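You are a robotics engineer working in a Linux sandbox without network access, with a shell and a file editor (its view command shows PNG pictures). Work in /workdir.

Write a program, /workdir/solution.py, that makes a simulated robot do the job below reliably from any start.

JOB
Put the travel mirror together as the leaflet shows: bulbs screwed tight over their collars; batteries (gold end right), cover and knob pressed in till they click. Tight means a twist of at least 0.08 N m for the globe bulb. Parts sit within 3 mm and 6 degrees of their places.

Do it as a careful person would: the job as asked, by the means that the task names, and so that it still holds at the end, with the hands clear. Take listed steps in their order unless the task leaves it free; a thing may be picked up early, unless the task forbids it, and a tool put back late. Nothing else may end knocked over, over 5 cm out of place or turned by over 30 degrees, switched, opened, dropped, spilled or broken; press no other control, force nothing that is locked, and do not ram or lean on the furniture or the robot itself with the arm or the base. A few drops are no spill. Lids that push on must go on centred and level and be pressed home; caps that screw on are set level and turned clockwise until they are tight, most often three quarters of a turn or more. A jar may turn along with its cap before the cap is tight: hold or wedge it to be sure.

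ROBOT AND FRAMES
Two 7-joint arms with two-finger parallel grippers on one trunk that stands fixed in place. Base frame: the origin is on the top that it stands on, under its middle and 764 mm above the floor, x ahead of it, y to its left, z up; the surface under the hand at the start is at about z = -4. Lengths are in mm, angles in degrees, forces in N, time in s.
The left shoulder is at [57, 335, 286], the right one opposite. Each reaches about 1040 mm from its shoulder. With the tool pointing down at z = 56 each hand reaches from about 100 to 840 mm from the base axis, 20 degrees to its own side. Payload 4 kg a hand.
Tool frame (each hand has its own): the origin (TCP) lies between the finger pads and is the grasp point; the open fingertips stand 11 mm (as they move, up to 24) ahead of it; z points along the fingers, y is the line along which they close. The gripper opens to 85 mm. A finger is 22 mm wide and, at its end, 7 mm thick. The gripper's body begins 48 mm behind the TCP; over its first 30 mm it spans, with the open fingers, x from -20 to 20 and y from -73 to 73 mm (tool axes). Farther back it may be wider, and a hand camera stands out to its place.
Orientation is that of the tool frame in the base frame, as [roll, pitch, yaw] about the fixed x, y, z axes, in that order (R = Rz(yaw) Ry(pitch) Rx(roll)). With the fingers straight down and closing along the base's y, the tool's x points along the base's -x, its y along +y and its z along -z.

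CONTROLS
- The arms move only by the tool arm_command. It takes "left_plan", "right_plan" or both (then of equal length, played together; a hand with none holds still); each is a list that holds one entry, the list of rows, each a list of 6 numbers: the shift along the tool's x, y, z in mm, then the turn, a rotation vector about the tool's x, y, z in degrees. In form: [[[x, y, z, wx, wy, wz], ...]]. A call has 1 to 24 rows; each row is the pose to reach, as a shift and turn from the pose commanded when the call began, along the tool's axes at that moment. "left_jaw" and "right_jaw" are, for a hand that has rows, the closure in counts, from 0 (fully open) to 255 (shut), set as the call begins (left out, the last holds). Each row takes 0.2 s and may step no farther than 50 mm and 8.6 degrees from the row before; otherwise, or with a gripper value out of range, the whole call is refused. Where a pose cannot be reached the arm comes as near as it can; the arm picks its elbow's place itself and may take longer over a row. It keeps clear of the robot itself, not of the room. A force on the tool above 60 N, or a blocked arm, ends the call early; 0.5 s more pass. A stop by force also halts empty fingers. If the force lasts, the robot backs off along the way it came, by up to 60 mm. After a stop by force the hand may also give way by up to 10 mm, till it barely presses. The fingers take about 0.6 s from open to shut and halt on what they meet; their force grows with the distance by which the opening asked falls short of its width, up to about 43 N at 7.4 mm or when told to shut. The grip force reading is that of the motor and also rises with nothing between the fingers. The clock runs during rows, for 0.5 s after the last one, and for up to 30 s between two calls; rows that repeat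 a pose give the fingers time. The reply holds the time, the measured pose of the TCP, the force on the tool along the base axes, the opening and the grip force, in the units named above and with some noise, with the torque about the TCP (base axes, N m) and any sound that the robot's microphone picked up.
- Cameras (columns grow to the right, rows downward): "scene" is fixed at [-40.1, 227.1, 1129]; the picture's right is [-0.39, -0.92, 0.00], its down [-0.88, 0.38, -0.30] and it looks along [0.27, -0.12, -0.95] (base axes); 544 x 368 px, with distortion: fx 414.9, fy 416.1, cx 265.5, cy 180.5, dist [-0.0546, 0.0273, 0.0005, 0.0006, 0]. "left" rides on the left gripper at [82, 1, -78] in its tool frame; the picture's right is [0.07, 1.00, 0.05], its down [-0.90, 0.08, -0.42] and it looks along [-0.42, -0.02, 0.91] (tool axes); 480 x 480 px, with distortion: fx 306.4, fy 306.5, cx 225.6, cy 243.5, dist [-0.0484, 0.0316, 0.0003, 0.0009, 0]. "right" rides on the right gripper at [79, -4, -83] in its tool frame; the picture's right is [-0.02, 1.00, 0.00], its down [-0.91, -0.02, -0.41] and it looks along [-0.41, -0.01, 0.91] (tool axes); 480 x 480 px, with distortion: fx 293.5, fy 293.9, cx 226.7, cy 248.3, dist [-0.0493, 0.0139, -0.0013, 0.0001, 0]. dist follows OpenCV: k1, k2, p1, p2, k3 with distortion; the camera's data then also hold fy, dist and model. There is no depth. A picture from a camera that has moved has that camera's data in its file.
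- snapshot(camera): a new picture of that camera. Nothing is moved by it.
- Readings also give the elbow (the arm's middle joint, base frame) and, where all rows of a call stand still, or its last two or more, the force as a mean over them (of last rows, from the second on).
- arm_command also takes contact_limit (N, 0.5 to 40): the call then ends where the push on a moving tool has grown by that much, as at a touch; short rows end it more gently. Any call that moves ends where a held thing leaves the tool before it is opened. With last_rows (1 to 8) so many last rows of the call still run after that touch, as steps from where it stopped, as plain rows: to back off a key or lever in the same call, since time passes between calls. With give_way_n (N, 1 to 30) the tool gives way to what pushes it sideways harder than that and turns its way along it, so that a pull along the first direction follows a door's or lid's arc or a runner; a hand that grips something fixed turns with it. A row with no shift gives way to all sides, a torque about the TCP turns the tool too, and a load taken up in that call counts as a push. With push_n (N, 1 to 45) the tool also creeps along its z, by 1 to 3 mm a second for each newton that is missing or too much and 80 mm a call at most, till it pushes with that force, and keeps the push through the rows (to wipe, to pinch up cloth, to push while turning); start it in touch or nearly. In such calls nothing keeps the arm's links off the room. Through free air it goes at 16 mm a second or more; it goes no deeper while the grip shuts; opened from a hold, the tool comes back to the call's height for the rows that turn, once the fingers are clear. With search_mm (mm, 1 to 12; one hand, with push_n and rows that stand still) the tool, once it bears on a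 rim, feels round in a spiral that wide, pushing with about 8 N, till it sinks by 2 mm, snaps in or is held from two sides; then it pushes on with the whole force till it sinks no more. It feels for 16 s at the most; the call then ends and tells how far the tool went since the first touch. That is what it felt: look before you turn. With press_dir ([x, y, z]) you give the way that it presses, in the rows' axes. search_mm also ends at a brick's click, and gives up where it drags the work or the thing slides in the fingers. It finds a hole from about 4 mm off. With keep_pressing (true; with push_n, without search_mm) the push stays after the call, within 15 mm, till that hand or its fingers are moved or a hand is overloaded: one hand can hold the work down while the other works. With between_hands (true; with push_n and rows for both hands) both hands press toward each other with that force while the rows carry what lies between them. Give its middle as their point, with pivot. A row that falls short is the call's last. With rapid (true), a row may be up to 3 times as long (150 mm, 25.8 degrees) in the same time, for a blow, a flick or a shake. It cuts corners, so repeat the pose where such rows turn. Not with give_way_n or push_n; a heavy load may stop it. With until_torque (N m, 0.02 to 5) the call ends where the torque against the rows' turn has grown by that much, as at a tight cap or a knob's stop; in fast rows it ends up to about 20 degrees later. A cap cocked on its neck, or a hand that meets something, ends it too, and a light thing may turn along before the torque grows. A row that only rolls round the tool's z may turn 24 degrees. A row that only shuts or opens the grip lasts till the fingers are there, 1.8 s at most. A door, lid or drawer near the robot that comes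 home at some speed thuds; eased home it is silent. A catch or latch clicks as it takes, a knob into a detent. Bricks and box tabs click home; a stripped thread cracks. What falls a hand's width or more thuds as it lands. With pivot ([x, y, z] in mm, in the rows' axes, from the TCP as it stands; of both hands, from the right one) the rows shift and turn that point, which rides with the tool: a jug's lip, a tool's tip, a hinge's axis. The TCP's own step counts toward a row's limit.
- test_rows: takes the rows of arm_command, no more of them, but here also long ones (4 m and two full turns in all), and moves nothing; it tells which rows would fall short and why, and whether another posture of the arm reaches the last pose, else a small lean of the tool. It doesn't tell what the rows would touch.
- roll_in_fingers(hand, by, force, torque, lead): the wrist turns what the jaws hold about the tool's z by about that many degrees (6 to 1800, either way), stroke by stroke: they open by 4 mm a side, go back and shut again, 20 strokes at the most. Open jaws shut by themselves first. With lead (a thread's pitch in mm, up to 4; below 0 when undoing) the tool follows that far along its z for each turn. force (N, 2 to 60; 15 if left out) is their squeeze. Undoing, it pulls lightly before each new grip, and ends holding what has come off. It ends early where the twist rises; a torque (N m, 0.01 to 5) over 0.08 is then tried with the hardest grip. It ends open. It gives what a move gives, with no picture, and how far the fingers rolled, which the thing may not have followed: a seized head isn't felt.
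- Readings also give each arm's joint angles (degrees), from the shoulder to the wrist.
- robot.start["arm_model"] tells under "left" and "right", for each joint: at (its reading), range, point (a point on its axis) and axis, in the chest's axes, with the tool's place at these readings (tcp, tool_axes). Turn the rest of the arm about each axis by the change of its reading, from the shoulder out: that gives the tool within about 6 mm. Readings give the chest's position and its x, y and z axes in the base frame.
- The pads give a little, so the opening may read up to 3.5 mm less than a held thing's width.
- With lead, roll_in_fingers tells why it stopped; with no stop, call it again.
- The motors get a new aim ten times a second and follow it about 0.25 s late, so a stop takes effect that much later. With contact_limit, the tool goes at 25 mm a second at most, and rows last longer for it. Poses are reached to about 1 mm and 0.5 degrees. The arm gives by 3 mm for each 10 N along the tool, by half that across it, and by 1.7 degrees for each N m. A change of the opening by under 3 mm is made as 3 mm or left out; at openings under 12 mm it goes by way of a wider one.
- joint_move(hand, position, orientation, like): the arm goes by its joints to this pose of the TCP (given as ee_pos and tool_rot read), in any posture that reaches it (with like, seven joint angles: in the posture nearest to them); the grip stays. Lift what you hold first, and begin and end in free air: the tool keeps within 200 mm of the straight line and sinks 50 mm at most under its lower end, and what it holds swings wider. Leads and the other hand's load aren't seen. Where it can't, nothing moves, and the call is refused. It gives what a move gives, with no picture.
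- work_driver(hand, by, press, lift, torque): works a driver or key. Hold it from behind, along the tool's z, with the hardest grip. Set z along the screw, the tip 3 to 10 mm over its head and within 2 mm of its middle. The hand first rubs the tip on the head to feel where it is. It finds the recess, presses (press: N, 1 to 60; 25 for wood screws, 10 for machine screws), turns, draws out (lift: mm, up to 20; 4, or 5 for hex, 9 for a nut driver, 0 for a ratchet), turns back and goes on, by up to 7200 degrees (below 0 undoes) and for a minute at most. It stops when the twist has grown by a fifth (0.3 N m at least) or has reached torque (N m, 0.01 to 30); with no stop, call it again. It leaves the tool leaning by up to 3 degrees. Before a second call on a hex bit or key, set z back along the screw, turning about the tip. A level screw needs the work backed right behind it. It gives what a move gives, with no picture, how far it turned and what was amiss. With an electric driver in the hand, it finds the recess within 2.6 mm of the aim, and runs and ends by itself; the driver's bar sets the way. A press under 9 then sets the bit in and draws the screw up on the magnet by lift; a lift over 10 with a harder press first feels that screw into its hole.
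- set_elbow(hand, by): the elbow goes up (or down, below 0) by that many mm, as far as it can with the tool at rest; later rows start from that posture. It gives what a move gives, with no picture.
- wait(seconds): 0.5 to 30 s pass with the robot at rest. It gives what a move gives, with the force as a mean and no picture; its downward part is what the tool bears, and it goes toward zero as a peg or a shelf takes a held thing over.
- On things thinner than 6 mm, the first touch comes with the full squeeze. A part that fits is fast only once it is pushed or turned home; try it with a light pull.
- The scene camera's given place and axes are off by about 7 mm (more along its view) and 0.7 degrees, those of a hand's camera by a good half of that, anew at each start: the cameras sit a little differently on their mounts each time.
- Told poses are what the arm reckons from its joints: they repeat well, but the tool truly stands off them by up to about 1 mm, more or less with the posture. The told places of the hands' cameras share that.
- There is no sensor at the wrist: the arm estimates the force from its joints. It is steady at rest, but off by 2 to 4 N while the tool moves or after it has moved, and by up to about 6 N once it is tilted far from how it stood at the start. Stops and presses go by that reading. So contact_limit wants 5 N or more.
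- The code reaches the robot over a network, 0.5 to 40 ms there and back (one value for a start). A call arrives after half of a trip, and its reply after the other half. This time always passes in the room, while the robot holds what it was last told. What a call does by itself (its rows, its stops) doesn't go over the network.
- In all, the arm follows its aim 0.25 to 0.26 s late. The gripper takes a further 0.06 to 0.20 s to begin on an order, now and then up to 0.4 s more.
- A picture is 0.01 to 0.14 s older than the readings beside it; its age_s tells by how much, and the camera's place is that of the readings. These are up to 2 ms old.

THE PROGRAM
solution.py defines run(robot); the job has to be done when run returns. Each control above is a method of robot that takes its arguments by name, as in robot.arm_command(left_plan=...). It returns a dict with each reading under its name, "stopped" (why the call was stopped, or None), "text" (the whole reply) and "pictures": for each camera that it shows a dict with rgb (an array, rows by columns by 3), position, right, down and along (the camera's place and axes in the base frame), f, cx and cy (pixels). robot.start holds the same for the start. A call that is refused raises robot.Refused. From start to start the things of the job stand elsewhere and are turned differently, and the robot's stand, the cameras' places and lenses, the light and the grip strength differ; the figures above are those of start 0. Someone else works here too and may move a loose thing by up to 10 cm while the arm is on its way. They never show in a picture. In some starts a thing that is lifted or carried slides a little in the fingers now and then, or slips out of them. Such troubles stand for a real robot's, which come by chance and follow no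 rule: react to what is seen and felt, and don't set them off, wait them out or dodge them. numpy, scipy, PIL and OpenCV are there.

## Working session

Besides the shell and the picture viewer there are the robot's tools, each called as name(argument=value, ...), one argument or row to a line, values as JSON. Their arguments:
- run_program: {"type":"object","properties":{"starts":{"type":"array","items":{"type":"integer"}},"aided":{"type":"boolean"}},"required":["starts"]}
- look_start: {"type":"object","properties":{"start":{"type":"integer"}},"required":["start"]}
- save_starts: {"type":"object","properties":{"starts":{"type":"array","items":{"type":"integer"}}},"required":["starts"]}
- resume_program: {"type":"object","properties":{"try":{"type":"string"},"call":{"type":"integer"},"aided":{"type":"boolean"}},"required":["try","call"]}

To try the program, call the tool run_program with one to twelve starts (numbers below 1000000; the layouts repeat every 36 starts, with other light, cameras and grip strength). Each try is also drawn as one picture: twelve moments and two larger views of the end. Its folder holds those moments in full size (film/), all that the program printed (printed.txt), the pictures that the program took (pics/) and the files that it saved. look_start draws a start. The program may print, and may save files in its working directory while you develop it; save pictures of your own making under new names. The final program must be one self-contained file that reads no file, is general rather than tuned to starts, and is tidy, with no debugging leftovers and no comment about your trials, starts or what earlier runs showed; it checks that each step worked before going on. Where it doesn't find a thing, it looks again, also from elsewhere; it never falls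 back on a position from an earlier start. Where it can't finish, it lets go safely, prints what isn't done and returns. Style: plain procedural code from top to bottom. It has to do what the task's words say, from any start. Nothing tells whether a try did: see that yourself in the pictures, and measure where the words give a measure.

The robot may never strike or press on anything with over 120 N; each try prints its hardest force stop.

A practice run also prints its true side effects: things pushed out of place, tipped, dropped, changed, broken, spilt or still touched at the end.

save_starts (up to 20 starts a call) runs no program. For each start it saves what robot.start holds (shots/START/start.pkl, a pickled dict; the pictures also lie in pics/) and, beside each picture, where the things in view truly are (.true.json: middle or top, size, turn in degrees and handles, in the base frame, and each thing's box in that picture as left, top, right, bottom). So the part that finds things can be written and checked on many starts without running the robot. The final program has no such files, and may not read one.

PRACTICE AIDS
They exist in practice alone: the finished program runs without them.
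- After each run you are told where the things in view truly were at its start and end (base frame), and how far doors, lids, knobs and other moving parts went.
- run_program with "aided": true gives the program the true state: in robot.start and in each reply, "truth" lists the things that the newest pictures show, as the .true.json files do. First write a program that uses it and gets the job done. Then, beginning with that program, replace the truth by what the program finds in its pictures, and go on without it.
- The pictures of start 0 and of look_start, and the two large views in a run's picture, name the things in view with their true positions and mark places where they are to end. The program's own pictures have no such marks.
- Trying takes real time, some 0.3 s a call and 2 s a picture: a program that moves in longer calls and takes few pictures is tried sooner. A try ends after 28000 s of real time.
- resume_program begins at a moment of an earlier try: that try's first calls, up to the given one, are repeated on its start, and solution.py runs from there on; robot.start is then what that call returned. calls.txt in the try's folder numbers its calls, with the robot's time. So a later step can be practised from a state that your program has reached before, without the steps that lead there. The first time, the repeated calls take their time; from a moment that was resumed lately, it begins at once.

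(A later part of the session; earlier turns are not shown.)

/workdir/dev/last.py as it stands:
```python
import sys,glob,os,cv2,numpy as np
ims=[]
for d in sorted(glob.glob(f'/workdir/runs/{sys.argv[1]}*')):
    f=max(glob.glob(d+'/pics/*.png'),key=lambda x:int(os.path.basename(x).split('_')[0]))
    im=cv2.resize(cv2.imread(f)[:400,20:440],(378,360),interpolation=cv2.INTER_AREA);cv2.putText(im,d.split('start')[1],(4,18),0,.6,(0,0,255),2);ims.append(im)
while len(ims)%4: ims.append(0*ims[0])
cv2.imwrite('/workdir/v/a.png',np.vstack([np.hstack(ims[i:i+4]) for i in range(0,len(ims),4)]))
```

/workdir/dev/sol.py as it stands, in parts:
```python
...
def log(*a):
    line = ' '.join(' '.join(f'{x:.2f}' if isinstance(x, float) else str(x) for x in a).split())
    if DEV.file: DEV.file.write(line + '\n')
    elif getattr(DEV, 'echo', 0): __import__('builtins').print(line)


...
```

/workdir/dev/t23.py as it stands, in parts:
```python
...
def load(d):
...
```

run_program(
  starts=[268,269,270,271,272,273,274,275,276,277,278,279],
)

```text
start 268: the program ran to its end; ended at 1279 s after 805 calls; force stops 0; side effects: none; picture: runs/031_start268/film.png
truly, at the start (base frame, mm): travel mirror middle [351.0, 123.0, 27.0], turned -99.0 degrees; chrome collar middle [130.0, -37.0, 7.0], turned -25.0 degrees; chrome collar middle [268.0, -146.0, 16.0], turned -99.0 degrees; chrome collar middle [258.0, -209.0, 16.0], turned -99.0 degrees; chrome collar middle [215.0, -71.0, 16.0], turned -99.0 degrees; chrome collar middle [69.0, -227.0, 7.0], turned -84.0 degrees; chrome collar middle [154.0, -258.0, 16.0], turned 149.0 degrees; globe bulb middle [550.0, 358.0, 29.0], turned 20.0 degrees; globe bulb middle [442.0, 467.0, 24.0], turned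 -40.0 degrees; globe bulb middle [404.0, 298.0, 29.0], turned -100.0 degrees; globe bulb middle [481.0, 483.0, 27.0], turned 130.0 degrees; globe bulb middle [360.0, 357.0, 38.0], turned -99.0 degrees; globe bulb middle [372.0, 427.0, 38.0], turned -99.0 degrees; battery middle [358.0, -94.0, 15.0], turned -9.0 degrees; battery middle [351.0, -141.0, 15.0], turned 171.0 degrees; battery middle [313.0, -318.0, 7.0], turned -107.0 degrees
truly, at the end (base frame, mm): travel mirror middle [350.0, 122.0, 27.0], turned -99.0 degrees; chrome collar middle [295.0, 9.0, 37.0], turned 101.0 degrees; chrome collar middle [358.0, -1.0, 37.0], turned 11.0 degrees; chrome collar middle [462.0, 225.0, 37.0], turned -153.0 degrees; chrome collar middle [334.0, 245.0, 37.0], turned -110.0 degrees; chrome collar middle [423.0, -12.0, 37.0], turned -29.0 degrees; chrome collar middle [398.0, 234.0, 37.0], turned 48.0 degrees; globe bulb middle [295.0, 9.0, 57.0], turned 144.0 degrees; globe bulb middle [423.0, -12.0, 57.0], turned -132.0 degrees; globe bulb middle [462.0, 225.0, 57.0], turned 84.0 degrees; globe bulb middle [359.0, -1.0, 57.0], turned -68.0 degrees; globe bulb middle [398.0, 235.0, 57.0], turned 64.0 degrees; globe bulb middle [334.0, 246.0, 57.0], turned 50.0 degrees; battery cover middle [254.0, 164.0, 39.0], turned 81.0 degrees; dimmer knob middle [230.0, 18.0, 38.0], turned -36.0 degrees; dragon t-shirt middle [-4.0, -583.0, 41.0], its own corners (two of the hem, then the upper outer ends) [[-131.0, -518.0, 2.0], [-1.0, -565.0, 1.0], [-101.0, -645.0, 3.0], [-60.0, -495.0, 1.0]], the middle of its top edge [132.0, -614.0, 9.0], 13% lying open

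start 269: the program ran to its end; ended at 1420 s after 853 calls; force stops 0; side effects: none; picture: runs/031_start269/film.png
truly, at the start (base frame, mm): travel mirror middle [344.0, -120.0, 26.0], turned -94.0 degrees; chrome collar middle [291.0, -330.0, 15.0], turned -94.0 degrees; chrome collar middle [286.0, -395.0, 15.0], turned -94.0 degrees; chrome collar middle [40.0, -225.0, 6.0], turned 172.0 degrees; chrome collar middle [222.0, -390.0, 15.0], turned -94.0 degrees; chrome collar middle [217.0, -455.0, 15.0], turned -94.0 degrees; globe bulb middle [467.0, 43.0, 23.0], turned -66.0 degrees; globe bulb middle [457.0, 234.0, 27.0], turned -27.0 degrees; globe bulb middle [403.0, 109.0, 37.0], turned -94.0 degrees; globe bulb middle [408.0, 180.0, 37.0], turned -94.0 degrees; globe bulb middle [526.0, 188.0, 27.0], turned -147.0 degrees; globe bulb middle [359.0, 253.0, 27.0], turned -113.0 degrees; battery middle [371.0, -335.0, 14.0], turned -4.0 degrees; battery middle [426.0, -540.0, 13.0], turned 78.0 degrees; battery middle [349.0, -528.0, 14.0], turned -114.0 degrees; battery middle [361.0, -477.0, 14.0], turned -4.0 degrees
truly, at the end (base frame, mm): travel mirror middle [343.0, -124.0, 26.0], turned -94.0 degrees; chrome collar middle [300.0, -241.0, 36.0], turned -24.0 degrees; chrome collar middle [315.0, -2.0, 36.0], turned -142.0 degrees; chrome collar middle [443.0, -10.0, 36.0], turned -87.0 degrees; chrome collar middle [429.0, -249.0, 36.0], turned -163.0 degrees; chrome collar middle [379.0, -7.0, 36.0], turned -172.0 degrees; chrome collar middle [364.0, -244.0, 36.0], turned 38.0 degrees; globe bulb middle [443.0, -10.0, 56.0], turned -85.0 degrees; globe bulb middle [364.0, -245.0, 56.0], turned 48.0 degrees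; globe bulb middle [379.0, -6.0, 56.0], turned -86.0 degrees; globe bulb middle [314.0, -2.0, 56.0], turned -57.0 degrees; globe bulb middle [300.0, -241.0, 56.0], turned 177.0 degrees; globe bulb middle [429.0, -249.0, 56.0], turned -21.0 degrees; battery cover middle [243.0, -91.0, 38.0], turned -94.0 degrees; dimmer knob middle [234.0, -239.0, 37.0], turned -32.0 degrees; dragon t-shirt middle [55.0, -855.0, 40.0], its own corners (two of the hem, then the upper outer ends) [[-77.0, -802.0, 1.0], [56.0, -837.0, 0.0], [-36.0, -925.0, 2.0], [-9.0, -772.0, 0.0]], the middle of its top edge [193.0, -874.0, 8.0], 13% lying open
Trouble: the collar is no longer where it was

start 270: the program ran to its end; ended at 1596 s after 999 calls; force stops 0; side effects: none; picture: runs/031_start270/film.png
truly, at the start (base frame, mm): travel mirror middle [331.0, 210.0, 26.0], turned -104.0 degrees; chrome collar middle [242.0, 13.0, 16.0], turned -104.0 degrees; chrome collar middle [226.0, -50.0, 16.0], turned -104.0 degrees; chrome collar middle [159.0, -157.0, 16.0], turned 44.0 degrees; chrome collar middle [7.0, 88.0, 7.0], turned 163.0 degrees; chrome collar middle [164.0, -34.0, 16.0], turned -104.0 degrees; chrome collar middle [148.0, -97.0, 16.0], turned -104.0 degrees; globe bulb middle [517.0, 327.0, 24.0], turned -110.0 degrees; globe bulb middle [555.0, 429.0, 28.0], turned -82.0 degrees; globe bulb middle [469.0, 543.0, 27.0], turned -50.0 degrees; globe bulb middle [389.0, 556.0, 29.0], turned 55.0 degrees; globe bulb middle [372.0, 393.0, 29.0], turned -152.0 degrees; globe bulb middle [555.0, 551.0, 27.0], turned 27.0 degrees; battery middle [320.0, -7.0, 15.0], turned -14.0 degrees; battery middle [308.0, -52.0, 15.0], turned 166.0 degrees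; battery middle [256.0, -239.0, 6.0], turned -144.0 degrees
truly, at the end (base frame, mm): travel mirror middle [331.0, 210.0, 26.0], turned -104.0 degrees; chrome collar middle [330.0, 87.0, 36.0], turned -88.0 degrees; chrome collar middle [267.0, 102.0, 36.0], turned -106.0 degrees; chrome collar middle [324.0, 335.0, 36.0], turned -74.0 degrees; chrome collar middle [393.0, 72.0, 36.0], turned -138.0 degrees; chrome collar middle [449.0, 305.0, 36.0], turned -147.0 degrees; chrome collar middle [387.0, 320.0, 36.0], turned 17.0 degrees; globe bulb middle [330.0, 87.0, 57.0], turned 50.0 degrees; globe bulb middle [268.0, 103.0, 57.0], turned -62.0 degrees; globe bulb middle [325.0, 335.0, 57.0], turned 36.0 degrees; globe bulb middle [387.0, 319.0, 57.0], turned 169.0 degrees; globe bulb middle [450.0, 304.0, 57.0], turned -65.0 degrees; globe bulb middle [393.0, 72.0, 57.0], turned 44.0 degrees; battery cover middle [239.0, 260.0, 38.0], turned 77.0 degrees; dimmer knob middle [204.0, 117.0, 37.0], turned -68.0 degrees; laptop power button middle [246.0, -670.0, 9.0], slid to -0.0 (shut 0.0, open 2.0)
truly, parts that move: laptop lid turns from 0 (shut) to 125 (open) degrees: 110.1 at the start, 110.1 to 110.1 on the way, 110.1 at the end; laptop power button slides from 0 (shut) to 2 (open) mm: -0 at the start, -0 to -0 on the way, -0 at the end
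Trouble: the part slipped out of the fingers
Trouble: the cover did not click
Trouble: the collar is no longer where it was
Trouble: the bulb does not go into the tray's hole
Trouble: the bulb does not go into the tray's hole
Trouble: the bulb is not where it was seen

start 271: the program ran to its end; ended at 1661 s after 942 calls; force stops 0; side effects: none; picture: runs/031_start271/film.png
truly, at the start (base frame, mm): travel mirror middle [329.0, 93.0, 18.0], turned -96.0 degrees; chrome collar middle [265.0, -342.0, -1.0], turned 7.0 degrees; chrome collar middle [263.0, -178.0, 8.0], turned -96.0 degrees; chrome collar middle [256.0, -242.0, 8.0], turned -96.0 degrees; chrome collar middle [83.0, -48.0, -1.0], turned 65.0 degrees; chrome collar middle [199.0, -171.0, 8.0], turned -96.0 degrees; chrome collar middle [193.0, -235.0, 8.0], turned -96.0 degrees; globe bulb middle [465.0, 311.0, 29.0], turned -96.0 degrees; globe bulb middle [516.0, 402.0, 20.0], turned 44.0 degrees; globe bulb middle [383.0, 267.0, 19.0], turned 60.0 degrees; globe bulb middle [300.0, 268.0, 15.0], turned -78.0 degrees; globe bulb middle [411.0, 474.0, 19.0], turned 133.0 degrees; globe bulb middle [366.0, 442.0, 21.0], turned 71.0 degrees; battery middle [350.0, -121.0, 7.0], turned -6.0 degrees; battery middle [344.0, -168.0, 7.0], turned 174.0 degrees; battery middle [340.0, -215.0, 7.0], turned 174.0 degrees
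truly, at the end (base frame, mm): travel mirror middle [330.0, 92.0, 18.0], turned -95.0 degrees; chrome collar middle [284.0, -23.0, 28.0], turned 4.0 degrees; chrome collar middle [347.0, -29.0, 28.0], turned 22.0 degrees; chrome collar middle [432.0, 201.0, 28.0], turned -145.0 degrees; chrome collar middle [411.0, -35.0, 28.0], turned 151.0 degrees; chrome collar middle [305.0, 213.0, 28.0], turned -101.0 degrees; chrome collar middle [369.0, 207.0, 28.0], turned -117.0 degrees; globe bulb middle [433.0, 201.0, 48.0], turned 171.0 degrees; globe bulb middle [347.0, -29.0, 48.0], turned -111.0 degrees; globe bulb middle [283.0, -23.0, 48.0], turned -154.0 degrees; globe bulb middle [369.0, 207.0, 48.0], turned -177.0 degrees; globe bulb middle [411.0, -35.0, 48.0], turned -115.0 degrees; globe bulb middle [305.0, 213.0, 48.0], turned 148.0 degrees; battery cover middle [232.0, 127.0, 30.0], turned -95.0 degrees; dimmer knob middle [218.0, -19.0, 29.0], turned -57.0 degrees; dragon t-shirt middle [17.0, -633.0, 33.0], its own corners (two of the hem, then the upper outer ends) [[-114.0, -575.0, -7.0], [19.0, -615.0, -7.0], [-77.0, -700.0, -6.0], [-44.0, -547.0, -7.0]], the middle of its top edge [154.0, -656.0, 1.0], 13% lying open
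Trouble: the battery is no longer where it was

start 272: the program ran to its end; ended at 1346 s after 807 calls; force stops 0; side effects: none; picture: runs/031_start272/film.png
truly, at the start (base frame, mm): travel mirror middle [341.0, 44.0, 18.0], turned -99.0 degrees; chrome collar middle [272.0, -157.0, 8.0], turned -99.0 degrees; chrome collar middle [262.0, -220.0, 8.0], turned -99.0 degrees; chrome collar middle [253.0, -283.0, 8.0], turned -99.0 degrees; chrome collar middle [246.0, -383.0, -1.0], turned 61.0 degrees; chrome collar middle [200.0, -210.0, 8.0], turned -99.0 degrees; chrome collar middle [72.0, -197.0, -1.0], turned -93.0 degrees; globe bulb middle [530.0, 197.0, 16.0], turned -30.0 degrees; globe bulb middle [498.0, 322.0, 29.0], turned -99.0 degrees; globe bulb middle [526.0, 388.0, 16.0], turned 158.0 degrees; globe bulb middle [429.0, 333.0, 29.0], turned -99.0 degrees; globe bulb middle [413.0, 202.0, 16.0], turned -98.0 degrees; globe bulb middle [431.0, 409.0, 19.0], turned -117.0 degrees; battery middle [351.0, -169.0, 7.0], turned -9.0 degrees; battery middle [343.0, -215.0, 7.0], turned 171.0 degrees; battery middle [385.0, -408.0, -1.0], turned 90.0 degrees
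truly, at the end (base frame, mm): travel mirror middle [339.0, 44.0, 18.0], turned -99.0 degrees; chrome collar middle [446.0, 146.0, 28.0], turned -151.0 degrees; chrome collar middle [321.0, 165.0, 28.0], turned -64.0 degrees; chrome collar middle [411.0, -87.0, 28.0], turned -2.0 degrees; chrome collar middle [349.0, -77.0, 28.0], turned 146.0 degrees; chrome collar middle [286.0, -67.0, 28.0], turned -79.0 degrees; chrome collar middle [384.0, 155.0, 28.0], turned 109.0 degrees; globe bulb middle [384.0, 156.0, 48.0], turned -81.0 degrees; globe bulb middle [321.0, 165.0, 48.0], turned 175.0 degrees; globe bulb middle [349.0, -77.0, 48.0], turned -93.0 degrees; globe bulb middle [447.0, 146.0, 48.0], turned 174.0 degrees; globe bulb middle [412.0, -86.0, 48.0], turned 103.0 degrees; globe bulb middle [286.0, -67.0, 48.0], turned -10.0 degrees; battery cover middle [244.0, 84.0, 30.0], turned -98.0 degrees; dimmer knob middle [222.0, -60.0, 29.0], turned -61.0 degrees; dragon t-shirt middle [-8.0, -664.0, 33.0], its own corners (two of the hem, then the upper outer ends) [[-135.0, -600.0, -6.0], [-5.0, -647.0, -7.0], [-104.0, -727.0, -5.0], [-64.0, -576.0, -7.0]], the middle of its top edge [129.0, -694.0, 1.0], 13% lying open
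Trouble: the fingers did not close on the collar's sides

start 273: the program ran to its end; ended at 1149 s after 723 calls; force stops 0; side effects: none; picture: runs/031_start273/film.png
truly, at the start (base frame, mm): travel mirror middle [349.0, 16.0, 22.0], turned -89.0 degrees; chrome collar middle [124.0, -131.0, 2.0], turned -137.0 degrees; chrome collar middle [313.0, -268.0, 11.0], turned -89.0 degrees; chrome collar middle [313.0, -334.0, 11.0], turned -89.0 degrees; chrome collar middle [297.0, -400.0, 11.0], turned 146.0 degrees; chrome collar middle [247.0, -268.0, 11.0], turned -89.0 degrees; chrome collar middle [126.0, -269.0, 2.0], turned 95.0 degrees; globe bulb middle [463.0, 254.0, 33.0], turned -89.0 degrees; globe bulb middle [462.0, 327.0, 33.0], turned -89.0 degrees; globe bulb middle [378.0, 196.0, 22.0], turned -71.0 degrees; globe bulb middle [459.0, 410.0, 23.0], turned 148.0 degrees; globe bulb middle [318.0, 253.0, 33.0], turned -89.0 degrees; globe bulb middle [380.0, 381.0, 23.0], turned -131.0 degrees; battery middle [394.0, -200.0, 10.0], turned 1.0 degrees; battery middle [469.0, -394.0, 10.0], turned 167.0 degrees; battery middle [395.0, -297.0, 10.0], turned -179.0 degrees
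truly, at the end (base frame, mm): travel mirror middle [348.0, 15.0, 22.0], turned -89.0 degrees; chrome collar middle [444.0, -106.0, 32.0], turned -93.0 degrees; chrome collar middle [378.0, -107.0, 32.0], turned -14.0 degrees; chrome collar middle [443.0, 138.0, 32.0], turned -134.0 degrees; chrome collar middle [312.0, -107.0, 32.0], turned -139.0 degrees; chrome collar middle [310.0, 138.0, 32.0], turned -74.0 degrees; chrome collar middle [376.0, 138.0, 32.0], turned -25.0 degrees; globe bulb middle [442.0, 138.0, 53.0], turned 107.0 degrees; globe bulb middle [310.0, 137.0, 53.0], turned 44.0 degrees; globe bulb middle [378.0, -106.0, 53.0], turned 101.0 degrees; globe bulb middle [444.0, -106.0, 53.0], turned 138.0 degrees; globe bulb middle [376.0, 138.0, 53.0], turned 76.0 degrees; globe bulb middle [313.0, -107.0, 53.0], turned 177.0 degrees; battery cover middle [244.0, 42.0, 34.0], turned -90.0 degrees; dimmer knob middle [246.0, -109.0, 33.0], turned -61.0 degrees; dragon t-shirt middle [120.0, -740.0, 36.0], its own corners (two of the hem, then the upper outer ends) [[-16.0, -697.0, -4.0], [120.0, -722.0, -4.0], [35.0, -817.0, -3.0], [50.0, -662.0, -5.0]], the middle of its top edge [259.0, -748.0, 3.0], 13% lying open
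Trouble: the bulb is not where it was seen

start 274: the program ran to its end; ended at 1244 s after 743 calls; force stops 0; side effects: none; picture: runs/031_start274/film.png
truly, at the start (base frame, mm): travel mirror middle [354.0, 76.0, 26.0], turned -98.0 degrees; chrome collar middle [120.0, -33.0, 6.0], turned -90.0 degrees; chrome collar middle [274.0, -204.0, 15.0], turned -98.0 degrees; chrome collar middle [265.0, -270.0, 15.0], turned -98.0 degrees; chrome collar middle [240.0, -323.0, 15.0], turned -179.0 degrees; chrome collar middle [208.0, -194.0, 15.0], turned -98.0 degrees; chrome collar middle [57.0, -176.0, 6.0], turned 137.0 degrees; globe bulb middle [560.0, 327.0, 26.0], turned 85.0 degrees; globe bulb middle [515.0, 372.0, 37.0], turned -22.0 degrees; globe bulb middle [507.0, 428.0, 26.0], turned 156.0 degrees; globe bulb middle [442.0, 382.0, 37.0], turned 77.0 degrees; globe bulb middle [381.0, 451.0, 26.0], turned 137.0 degrees; globe bulb middle [369.0, 393.0, 37.0], turned 64.0 degrees; battery middle [367.0, -148.0, 14.0], turned -8.0 degrees; battery middle [360.0, -197.0, 14.0], turned 172.0 degrees; battery middle [353.0, -246.0, 14.0], turned 172.0 degrees
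truly, at the end (base frame, mm): travel mirror middle [350.0, 75.0, 26.0], turned -98.0 degrees; chrome collar middle [295.0, -42.0, 36.0], turned 22.0 degrees; chrome collar middle [362.0, -51.0, 36.0], turned 16.0 degrees; chrome collar middle [397.0, 194.0, 36.0], turned -135.0 degrees; chrome collar middle [464.0, 184.0, 36.0], turned 127.0 degrees; chrome collar middle [428.0, -62.0, 36.0], turned 11.0 degrees; chrome collar middle [330.0, 202.0, 36.0], turned -155.0 degrees; globe bulb middle [296.0, -43.0, 57.0], turned -164.0 degrees; globe bulb middle [331.0, 203.0, 57.0], turned 113.0 degrees; globe bulb middle [362.0, -52.0, 57.0], turned 29.0 degrees; globe bulb middle [397.0, 194.0, 57.0], turned -131.0 degrees; globe bulb middle [428.0, -61.0, 57.0], turned -148.0 degrees; globe bulb middle [463.0, 184.0, 57.0], turned 155.0 degrees; battery cover middle [250.0, 117.0, 38.0], turned -98.0 degrees; dimmer knob middle [228.0, -35.0, 37.0], turned -61.0 degrees; dragon t-shirt middle [15.0, -637.0, 39.0], its own corners (two of the hem, then the upper outer ends) [[-113.0, -574.0, 0.0], [18.0, -619.0, -1.0], [-81.0, -700.0, 1.0], [-43.0, -549.0, -1.0]], the middle of its top edge [151.0, -665.0, 7.0], 13% lying open

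start 275: the program ran to its end; ended at 1323 s after 775 calls; force stops 0; side effects: none; picture: runs/031_start275/film.png
truly, at the start (base frame, mm): travel mirror middle [347.0, -145.0, 20.0], turned -84.0 degrees; chrome collar middle [330.0, -359.0, 10.0], turned -84.0 degrees; chrome collar middle [336.0, -422.0, 10.0], turned -84.0 degrees; chrome collar middle [319.0, -541.0, 10.0], turned 1.0 degrees; chrome collar middle [163.0, -337.0, 1.0], turned -43.0 degrees; chrome collar middle [279.0, -492.0, 10.0], turned -84.0 degrees; globe bulb middle [437.0, 94.0, 31.0], turned -84.0 degrees; globe bulb middle [484.0, 188.0, 21.0], turned -21.0 degrees; globe bulb middle [298.0, 248.0, 21.0], turned 176.0 degrees; globe bulb middle [360.0, 157.0, 31.0], turned -84.0 degrees; globe bulb middle [308.0, 34.0, 29.0], turned 4.0 degrees; globe bulb middle [383.0, 240.0, 21.0], turned 78.0 degrees; battery middle [409.0, -350.0, 9.0], turned 6.0 degrees; battery middle [414.0, -397.0, 9.0], turned -174.0 degrees; battery middle [424.0, -563.0, 5.0], turned 73.0 degrees; battery middle [423.0, -490.0, 9.0], turned 6.0 degrees
truly, at the end (base frame, mm): travel mirror middle [347.0, -144.0, 20.0], turned -84.0 degrees; chrome collar middle [363.0, -24.0, 30.0], turned -94.0 degrees; chrome collar middle [426.0, -17.0, 30.0], turned -127.0 degrees; chrome collar middle [324.0, -265.0, 30.0], turned 6.0 degrees; chrome collar middle [451.0, -251.0, 30.0], turned -147.0 degrees; chrome collar middle [387.0, -258.0, 30.0], turned 41.0 degrees; globe bulb middle [426.0, -17.0, 50.0], turned -48.0 degrees; globe bulb middle [324.0, -265.0, 50.0], turned -124.0 degrees; globe bulb middle [387.0, -259.0, 50.0], turned -54.0 degrees; globe bulb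 middle [300.0, -30.0, 50.0], turned -49.0 degrees; globe bulb middle [363.0, -24.0, 50.0], turned 25.0 degrees; globe bulb middle [450.0, -252.0, 50.0], turned -24.0 degrees; battery cover middle [245.0, -128.0, 32.0], turned -84.0 degrees; dimmer knob middle [260.0, -273.0, 31.0], turned -40.0 degrees; dragon t-shirt middle [185.0, -919.0, 35.0], its own corners (two of the hem, then the upper outer ends) [[46.0, -888.0, -5.0], [183.0, -901.0, -5.0], [107.0, -1003.0, -3.0], [108.0, -847.0, -5.0]], the middle of its top edge [324.0, -914.0, 3.0], 13% lying open; rust skirt middle [365.0, 630.0, 3.0], its own corners (two of the hem, then the upper outer ends) [[130.0, 851.0, -5.0], [177.0, 368.0, -5.0], [608.0, 478.0, 3.0], [574.0, 826.0, 3.0]], the middle of its top edge [590.0, 662.0, 3.0], 100% lying open
Trouble: the right arm stopped: out of reach

start 276: the program ran to its end; ended at 1342 s after 816 calls; force stops 0; side effects: none; picture: runs/031_start276/film.png
truly, at the start (base frame, mm): travel mirror middle [364.0, -134.0, 21.0], turned -79.0 degrees; chrome collar middle [479.0, -516.0, 10.0], turned 75.0 degrees; chrome collar middle [381.0, -417.0, 10.0], turned -79.0 degrees; chrome collar middle [381.0, -539.0, 10.0], turned -176.0 degrees; chrome collar middle [325.0, -593.0, 1.0], turned -180.0 degrees; chrome collar middle [317.0, -430.0, 10.0], turned -79.0 degrees; chrome collar middle [134.0, -459.0, 1.0], turned 8.0 degrees; globe bulb middle [264.0, 240.0, 22.0], turned -21.0 degrees; globe bulb middle [444.0, 252.0, 22.0], turned -146.0 degrees; globe bulb middle [360.0, 105.0, 32.0], turned -79.0 degrees; globe bulb middle [471.0, 147.0, 24.0], turned 17.0 degrees; globe bulb middle [455.0, 64.0, 21.0], turned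 -38.0 degrees; globe bulb middle [384.0, 237.0, 21.0], turned 133.0 degrees; battery middle [449.0, -336.0, 9.0], turned 11.0 degrees; battery middle [458.0, -383.0, 9.0], turned -169.0 degrees; battery middle [467.0, -430.0, 9.0], turned -169.0 degrees
truly, at the end (base frame, mm): travel mirror middle [365.0, -133.0, 21.0], turned -78.0 degrees; chrome collar middle [481.0, -232.0, 31.0], turned -153.0 degrees; chrome collar middle [418.0, -246.0, 31.0], turned 38.0 degrees; chrome collar middle [354.0, -259.0, 31.0], turned -105.0 degrees; chrome collar middle [368.0, -9.0, 31.0], turned -168.0 degrees; chrome collar middle [305.0, -23.0, 31.0], turned -113.0 degrees; chrome collar middle [432.0, 4.0, 31.0], turned -41.0 degrees; globe bulb middle [368.0, -9.0, 52.0], turned 22.0 degrees; globe bulb middle [304.0, -23.0, 52.0], turned 147.0 degrees; globe bulb middle [432.0, 4.0, 52.0], turned 60.0 degrees; globe bulb middle [418.0, -246.0, 52.0], turned 134.0 degrees; globe bulb middle [354.0, -259.0, 52.0], turned 99.0 degrees; globe bulb middle [482.0, -232.0, 52.0], turned -27.0 degrees; battery cover middle [259.0, -128.0, 33.0], turned -78.0 degrees; dimmer knob middle [290.0, -275.0, 32.0], turned -47.0 degrees; dragon t-shirt middle [281.0, -919.0, 35.0], its own corners (two of the hem, then the upper outer ends) [[139.0, -903.0, -4.0], [278.0, -902.0, -5.0], [212.0, -1011.0, -3.0], [197.0, -856.0, -5.0]], the middle of its top edge [419.0, -901.0, 3.0], 13% lying open

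start 277: the program ran to its end; ended at 1664 s after 954 calls; force stops 0; side effects: none; picture: runs/031_start277/film.png
truly, at the start (base frame, mm): travel mirror middle [439.0, -1.0, 22.0], turned 129.0 degrees; chrome collar middle [493.0, 268.0, 2.0], turned -86.0 degrees; chrome collar middle [289.0, 244.0, 11.0], turned 129.0 degrees; chrome collar middle [247.0, 296.0, 11.0], turned 129.0 degrees; chrome collar middle [177.0, 365.0, 2.0], turned -4.0 degrees; chrome collar middle [403.0, 378.0, 2.0], turned 45.0 degrees; chrome collar middle [377.0, 449.0, 2.0], turned 33.0 degrees; globe bulb middle [500.0, -259.0, 34.0], turned 80.0 degrees; globe bulb middle [488.0, -331.0, 22.0], turned 165.0 degrees; globe bulb middle [663.0, -298.0, 19.0], turned 34.0 degrees; globe bulb middle [714.0, -302.0, 23.0], turned -110.0 degrees; globe bulb middle [613.0, -166.0, 34.0], turned -62.0 degrees; globe bulb middle [544.0, -388.0, 23.0], turned 147.0 degrees; battery middle [267.0, 140.0, 10.0], turned -141.0 degrees; battery middle [237.0, 178.0, 10.0], turned 39.0 degrees; battery middle [206.0, 215.0, 10.0], turned 39.0 degrees
truly, at the end (base frame, mm): travel mirror middle [436.0, -3.0, 22.0], turned 128.0 degrees; chrome collar middle [286.0, 35.0, 33.0], turned -107.0 degrees; chrome collar middle [541.0, -77.0, 33.0], turned 2.0 degrees; chrome collar middle [391.0, 116.0, 33.0], turned 80.0 degrees; chrome collar middle [488.0, -118.0, 33.0], turned -56.0 degrees; chrome collar middle [339.0, 76.0, 33.0], turned -7.0 degrees; chrome collar middle [435.0, -159.0, 33.0], turned 55.0 degrees; globe bulb middle [488.0, -118.0, 53.0], turned 62.0 degrees; globe bulb middle [391.0, 117.0, 53.0], turned 128.0 degrees; globe bulb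 middle [541.0, -78.0, 53.0], turned -125.0 degrees; globe bulb middle [286.0, 36.0, 53.0], turned 172.0 degrees; globe bulb middle [436.0, -158.0, 53.0], turned -119.0 degrees; globe bulb middle [339.0, 76.0, 53.0], turned -89.0 degrees; battery cover middle [536.0, 39.0, 34.0], turned -52.0 degrees; dimmer knob middle [443.0, 159.0, 33.0], turned 108.0 degrees; dragon t-shirt middle [143.0, 732.0, 36.0], its own corners (two of the hem, then the upper outer ends) [[276.0, 784.0, -4.0], [154.0, 718.0, -4.0], [161.0, 845.0, -3.0], [247.0, 715.0, -4.0]], the middle of its top edge [30.0, 650.0, 4.0], 13% lying open
truly, parts that move: lint roller's sticky roll turns from 0 (shut) to 360 (open) degrees: -0 at the start, -0 to -0 on the way, -0 at the end
Trouble: the left arm cannot get there
Trouble: the right arm cannot get there
Trouble: no hand can look at that place

start 278: the program ran to its end; ended at 1458 s after 877 calls; force stops 0; side effects: none; picture: runs/031_start278/film.png
truly, at the start (base frame, mm): travel mirror middle [335.0, 52.0, 25.0], turned -97.0 degrees; chrome collar middle [273.0, -154.0, 15.0], turned -97.0 degrees; chrome collar middle [266.0, -218.0, 15.0], turned -97.0 degrees; chrome collar middle [258.0, -281.0, 15.0], turned -97.0 degrees; chrome collar middle [142.0, 27.0, 6.0], turned -75.0 degrees; chrome collar middle [202.0, -210.0, 15.0], turned -97.0 degrees; chrome collar middle [195.0, -274.0, 15.0], turned -97.0 degrees; globe bulb middle [434.0, 432.0, 26.0], turned 89.0 degrees; globe bulb middle [555.0, 274.0, 14.0], turned -5.0 degrees; globe bulb middle [500.0, 421.0, 26.0], turned -84.0 degrees; globe bulb middle [412.0, 346.0, 37.0], turned -97.0 degrees; globe bulb middle [335.0, 237.0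, 28.0], turned -123.0 degrees; globe bulb middle [349.0, 419.0, 26.0], turned 154.0 degrees; battery middle [353.0, -162.0, 14.0], turned -7.0 degrees; battery middle [347.0, -209.0, 14.0], turned 173.0 degrees; battery middle [393.0, -374.0, 11.0], turned 85.0 degrees
truly, at the end (base frame, mm): travel mirror middle [335.0, 55.0, 25.0], turned -96.0 degrees; chrome collar middle [313.0, 177.0, 36.0], turned -87.0 degrees; chrome collar middle [414.0, -74.0, 36.0], turned 1.0 degrees; chrome collar middle [376.0, 170.0, 36.0], turned -100.0 degrees; chrome collar middle [286.0, -60.0, 36.0], turned 23.0 degrees; chrome collar middle [439.0, 163.0, 36.0], turned -113.0 degrees; chrome collar middle [351.0, -66.0, 36.0], turned -43.0 degrees; globe bulb middle [287.0, -59.0, 56.0], turned 136.0 degrees; globe bulb middle [350.0, -66.0, 56.0], turned -97.0 degrees; globe bulb middle [313.0, 176.0, 56.0], turned 7.0 degrees; globe bulb middle [440.0, 162.0, 56.0], turned -124.0 degrees; globe bulb middle [414.0, -74.0, 56.0], turned -145.0 degrees; globe bulb middle [376.0, 169.0, 56.0], turned 115.0 degrees; battery cover middle [238.0, 92.0, 37.0], turned -96.0 degrees; dimmer knob middle [222.0, -54.0, 37.0], turned -57.0 degrees; dragon t-shirt middle [13.0, -669.0, 40.0], its own corners (two of the hem, then the upper outer ends) [[-116.0, -610.0, 1.0], [16.0, -652.0, 0.0], [-81.0, -735.0, 2.0], [-47.0, -583.0, 0.0]], the middle of its top edge [151.0, -694.0, 8.0], 13% lying open
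Trouble: the collar is no longer where it was
Trouble: the bulb is no longer where it was

start 279: the program ran to its end; ended at 1222 s after 748 calls; force stops 0; side effects: none; picture: runs/031_start279/film.png
truly, at the start (base frame, mm): travel mirror middle [338.0, 81.0, 24.0], turned -81.0 degrees; chrome collar middle [336.0, -142.0, 13.0], turned -81.0 degrees; chrome collar middle [346.0, -207.0, 13.0], turned -81.0 degrees; chrome collar middle [357.0, -272.0, 13.0], turned -81.0 degrees; chrome collar middle [126.0, -111.0, 5.0], turned 38.0 degrees; chrome collar middle [289.0, -333.0, 13.0], turned -61.0 degrees; chrome collar middle [292.0, -283.0, 13.0], turned -81.0 degrees; globe bulb middle [415.0, 336.0, 36.0], turned -81.0 degrees; globe bulb middle [460.0, 369.0, 25.0], turned -142.0 degrees; globe bulb middle [313.0, 454.0, 33.0], turned 7.0 degrees; globe bulb middle [259.0, 442.0, 26.0], turned 36.0 degrees; globe bulb middle [420.0, 513.0, 25.0], turned 59.0 degrees; globe bulb middle [265.0, 246.0, 21.0], turned -97.0 degrees; battery middle [417.0, -127.0, 13.0], turned 9.0 degrees; battery middle [425.0, -175.0, 13.0], turned -171.0 degrees; battery middle [433.0, -223.0, 13.0], turned -171.0 degrees
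truly, at the end (base frame, mm): travel mirror middle [340.0, 82.0, 24.0], turned -80.0 degrees; chrome collar middle [455.0, -24.0, 35.0], turned -17.0 degrees; chrome collar middle [414.0, 218.0, 35.0], turned -130.0 degrees; chrome collar middle [348.0, 208.0, 35.0], turned -115.0 degrees; chrome collar middle [390.0, -34.0, 35.0], turned 76.0 degrees; chrome collar middle [324.0, -45.0, 35.0], turned -20.0 degrees; chrome collar middle [283.0, 196.0, 35.0], turned -132.0 degrees; globe bulb middle [414.0, 219.0, 56.0], turned 97.0 degrees; globe bulb middle [389.0, -35.0, 56.0], turned -102.0 degrees; globe bulb middle [283.0, 197.0, 56.0], turned 170.0 degrees; globe bulb middle [454.0, -24.0, 56.0], turned -71.0 degrees; globe bulb middle [324.0, -46.0, 56.0], turned 108.0 degrees; globe bulb middle [348.0, 208.0, 56.0], turned -123.0 degrees; battery cover middle [233.0, 91.0, 37.0], turned -80.0 degrees; dimmer knob middle [258.0, -59.0, 36.0], turned -43.0 degrees; dragon t-shirt middle [229.0, -701.0, 38.0], its own corners (two of the hem, then the upper outer ends) [[88.0, -680.0, -1.0], [226.0, -683.0, -2.0], [156.0, -791.0, 0.0], [147.0, -635.0, -2.0]], the middle of its top edge [368.0, -687.0, 6.0], 13% lying open
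Trouble: the fingers did not close on the battery's sides
Trouble: the battery is not where it was seen
Trouble: the bulb is not where it was seen
```

```bash
cd /workdir; cp solution.py dev/final_031.py; python3 dev/last.py 031; ls runs/031_start270; sed -n 1,6p runs/031_start270/calls.txt | cut -c1-250; grep -c . runs/031_start270/calls.txt; grep -i "snap\|click\|heard\|thud" runs/031_start270/calls.txt | head; sed -n 700,712p runs/031_start270/calls.txt | cut -c1-250; cat dev/sh2.py
```

```text
calls.txt
film
film.png
pics
printed.txt
solution.py
1 0.2 s test_rows
2 3.9 s arm_command
3 4.0 s test_rows
4 10.1 s arm_command
5 13.8 s arm_command
6 13.8 s snapshot
999
6 13.8 s snapshot
10 21.2 s snapshot
17 43.8 s snapshot
20 51.6 s snapshot
24 60.6 s snapshot
28 67.3 s snapshot
34 81.6 s snapshot
39 91.7 s snapshot
43 99.9 s snapshot
46 104.0 s snapshot
700 1061.0 s arm_command
701 1063.9 s set_elbow
702 1063.9 s snapshot
703 1065.1 s arm_command
704 1066.7 s arm_command
705 1067.9 s arm_command
706 1069.0 s arm_command
707 1069.6 s test_rows
708 1074.3 s arm_command
709 1074.3 s snapshot
710 1075.1 s test_rows
711 1078.0 s arm_command
712 1078.0 s snapshot
from off import *
ims=[]
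for a in sys.argv[1:]:
    d,ns=a.split(':');d=d if '_' in d else os.environ.get('RUN','017')+'_start'+d;R=records(d)
    for n in ns.split(','):
        n=str(min(k for k in R if k>=int(n)));im=cv2.imread(R[int(n)][-1]+'.png');sz=int(os.environ.get('SZ',400));im=cv2.resize(im,(sz,sz),interpolation=cv2.INTER_AREA)
        cv2.putText(im,d[9:]+':'+n,(2,12),0,.45,(0,255,255));ims.append(im)
C=int(os.environ.get('C',3));ims+=[ims[0]*0]*(-len(ims)%C)
cv2.imwrite('v/a.png',np.vstack([np.hstack(ims[i:i+C]) for i in range(0,len(ims),C)]))
```

View /workdir/v/a.png

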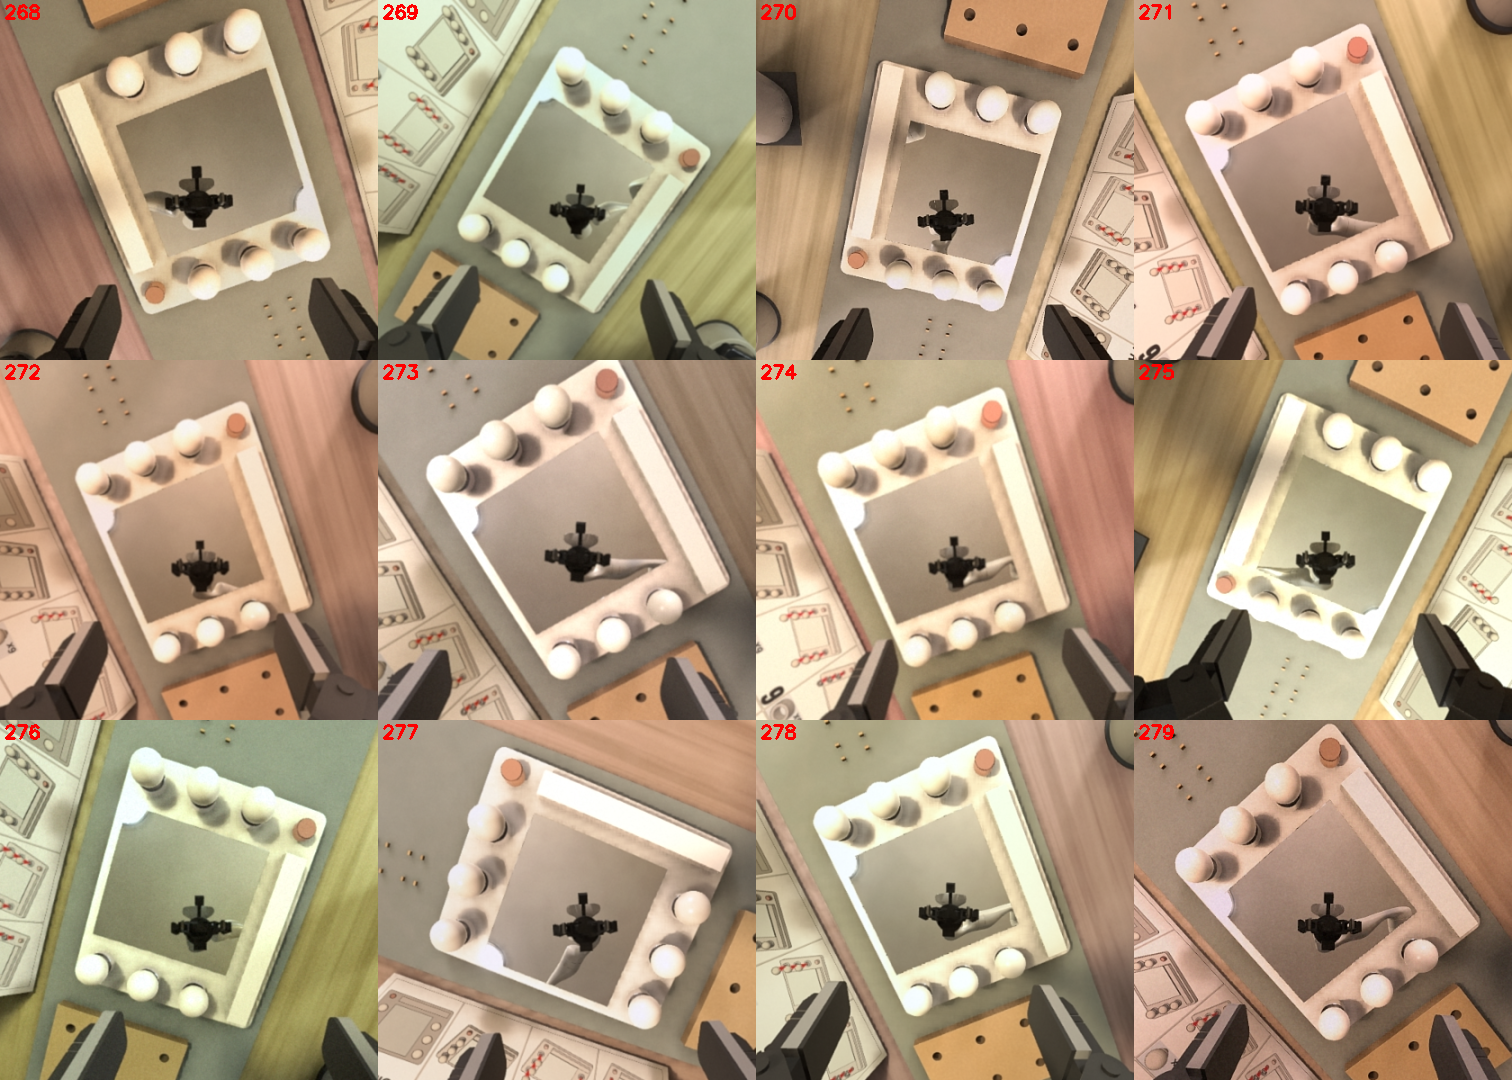

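```bash
cd /workdir; cmp solution.py dev/final_031.py && cmp solution.py runs/031_start270/solution.py && echo same; ls runs/031_start270/pics | head -5; ls runs/031_start270/pics | wc -l; f=$(ls runs/031_start270/pics/*.json | sed -n 3p); cat $f | tr -d ' \n' | cut -c1-600
```

```text
same
000_left.json
000_left.png
000_right.json
000_right.png
000_scene.json
358
{"position":[-5.8,1.6,1168.2],"right":[0.3641,-0.9314,0.0],"down":[-0.8758,-0.3424,-0.3403],"along":[0.317,0.1239,-0.9403],"f":413.0,"cx":274.6,"cy":178.5,"fy":413.1,"dist":[-0.1103,0.0342,-0.0,-0.0013,0],"model":"radial","age_s":0.074}
```

```bash
cd /workdir; cat > dev/cells.py <<'EOF'
import sys,glob,json,os,cv2,numpy as np
M={268:(351,123,27,-99),269:(344,-120,26,-94),270:(331,210,26,-104),271:(329,93,18,-96),272:(341,44,18,-99),273:(349,16,22,-89),
274:(354,76,26,-98),275:(347,-145,20,-84),276:(364,-134,21,-79),277:(439,-1,22,129),278:(335,52,25,-97),279:(338,81,24,-81)}
def plan(f,m,xs,ys,dz):
    c=json.load(open(f[:-3]+'json'));a=np.radians(m[3]);ex=np.array([np.cos(a),np.sin(a),0]);ey=np.array([-np.sin(a),np.cos(a),0])
    P=np.array([m[0],m[1],m[2]+dz])+xs[None,:,None]*ex+ys[:,None,None]*ey-c['position']
    z=np.maximum(P@c['along'],1);x,y=P@c['right']/z,P@c['down']/z;r=x*x+y*y;g=1+c['dist'][0]*r+c['dist'][1]*r*r
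    return cv2.remap(cv2.imread(f),(x*g*c['f']+c['cx']).astype('f'),(y*g*c['fy']+c['cy']).astype('f'),cv2.INTER_CUBIC)
out=[]
for s,m in M.items():
    fs=sorted((f for f in glob.glob(f'runs/031_start{s}/pics/*.png') if 'scene' not in f),key=lambda f:int(os.path.basename(f).split('_')[0]))
    xs,ys=np.arange(-160,110,.4),np.arange(-80,-126,-.4)
    strips=[plan(f,m,xs,ys,12) for f in fs[:110]]
    row=[]
    for k in range(4):
        x0=(-114.7+57.8*k)*.96;cols=(xs>x0-31)&(xs<x0+31);pick=None
        for f,im in zip(fs,strips):
            t=im[:,cols][:,:154];b=(np.log((t[...,0]+15.)/(t[...,2]+15.))>.3)[40:78]
            if b.mean()>.22 and (t.max(2)>0).mean()>.97 and (t[:18].min(2)>90).mean()+(t[-18:].min(2)>90).mean()>1.6: pick=t.copy();cv2.putText(pick,f'{s}:'+os.path.basename(f)[:3],(2,12),0,.4,(0,0,255))
        row.append(pick if pick is not None else np.zeros((len(ys),154,3),np.uint8))
    out.append(np.pad(np.hstack(row),((3,3),(8,8),(0,0))))
cv2.imwrite('v/a.png',np.vstack([np.hstack(out[i:i+2]) for i in range(0,12,2)]))
EOF
python3 dev/cells.py
```

```text
(no output)
```

View /workdir/v/a.png

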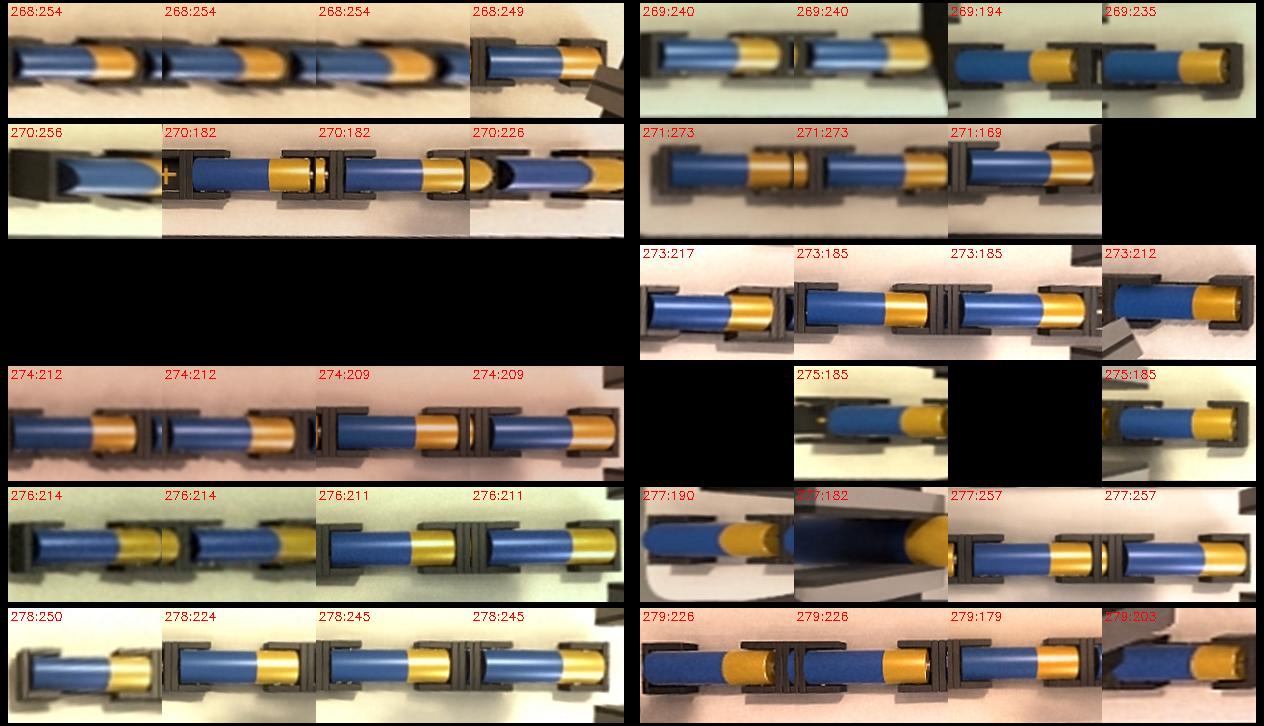

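View /workdir/runs/031_start275/film.png

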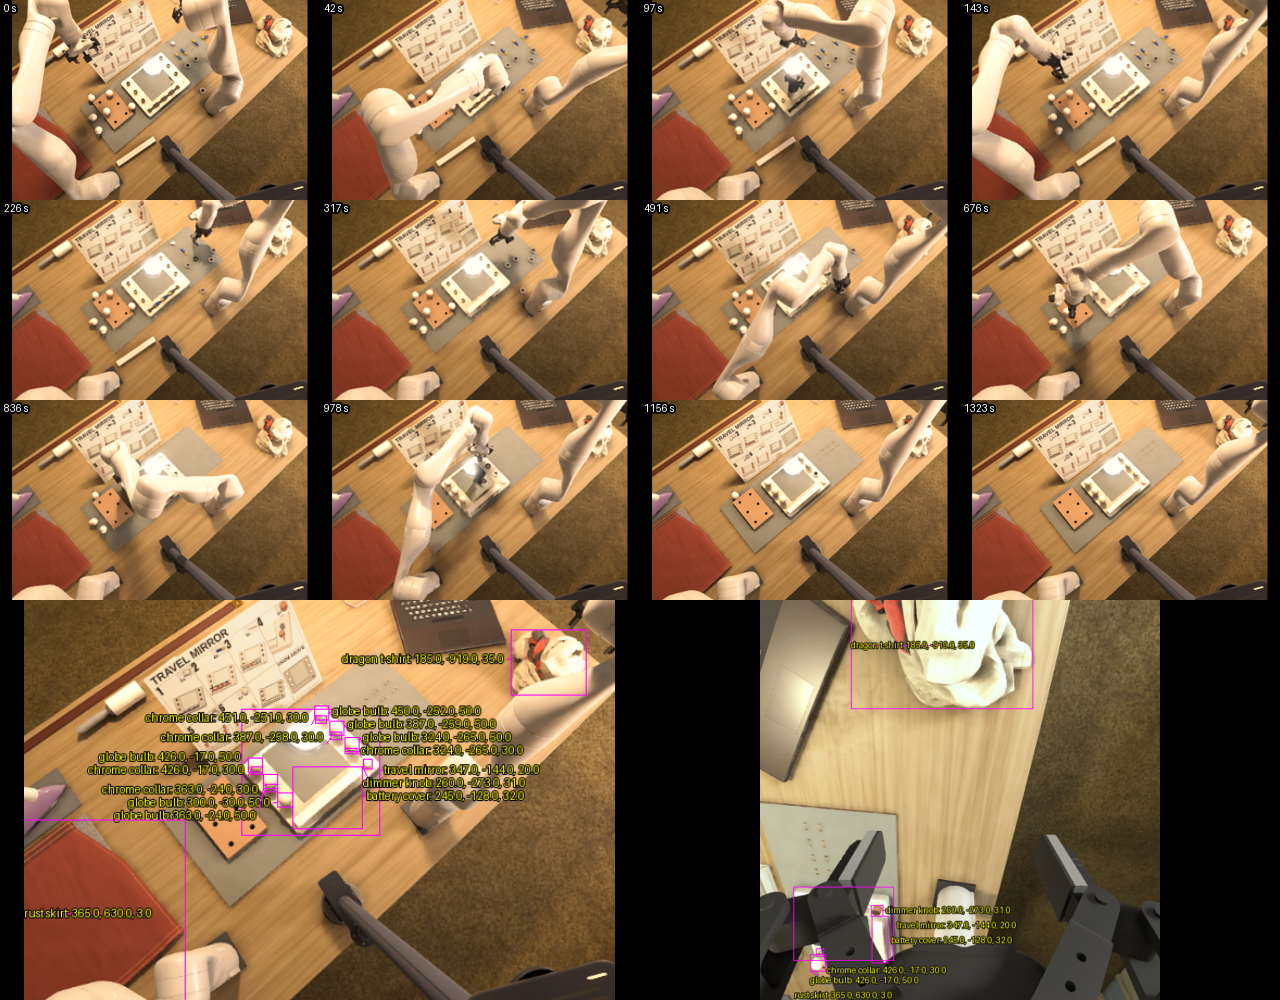

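```bash
cd /workdir; python3 - <<'EOF'
import re
s=open('dev/cells.py').read()
s=s.replace("for s,m in M.items():","for s,m in [(k,M[k]) for k in (271,272,275,277)]:").replace(">.3)[40:78]",">.05)[40:78]").replace("b.mean()>.22","b.mean()>.2 and b.mean()<.6").replace("(t.max(2)>0).mean()>.97","(t.max(2)>0).mean()>.9 and (t[22:34].min(2)>90).mean()>.4").replace(">1.6",">1.2").replace("range(0,12,2)","range(0,4,2)")
s+='''
top=cv2.imread('v/a.png');m=M[275];tiles=[]
fs=sorted((f for f in glob.glob('runs/031_start275/pics/*.png') if 'scene' not in f),key=lambda f:int(os.path.basename(f).split('_')[0]))
for f in fs:
    n=int(os.path.basename(f).split('_')[0]);c=json.load(open(f[:-3]+'json'))
    if 380<n<620 and np.linalg.norm(np.array(c['position'])-[300,-30,30])<260:
        t=plan(f,m,np.arange(-161,-82,.5),np.arange(4,-75,-.5),18)
        if (t.max(2)>60).mean()>.8: cv2.putText(t,f'275:{n}',(2,12),0,.4,(0,0,255));tiles.append(t)
row=np.hstack([tiles[int(i)] for i in np.linspace(0,len(tiles)-1,8)])
cv2.imwrite('v/a.png',np.vstack([top,cv2.resize(row,(top.shape[1],158))]))
'''
exec(s)
EOF
```

```text
(no output)
```

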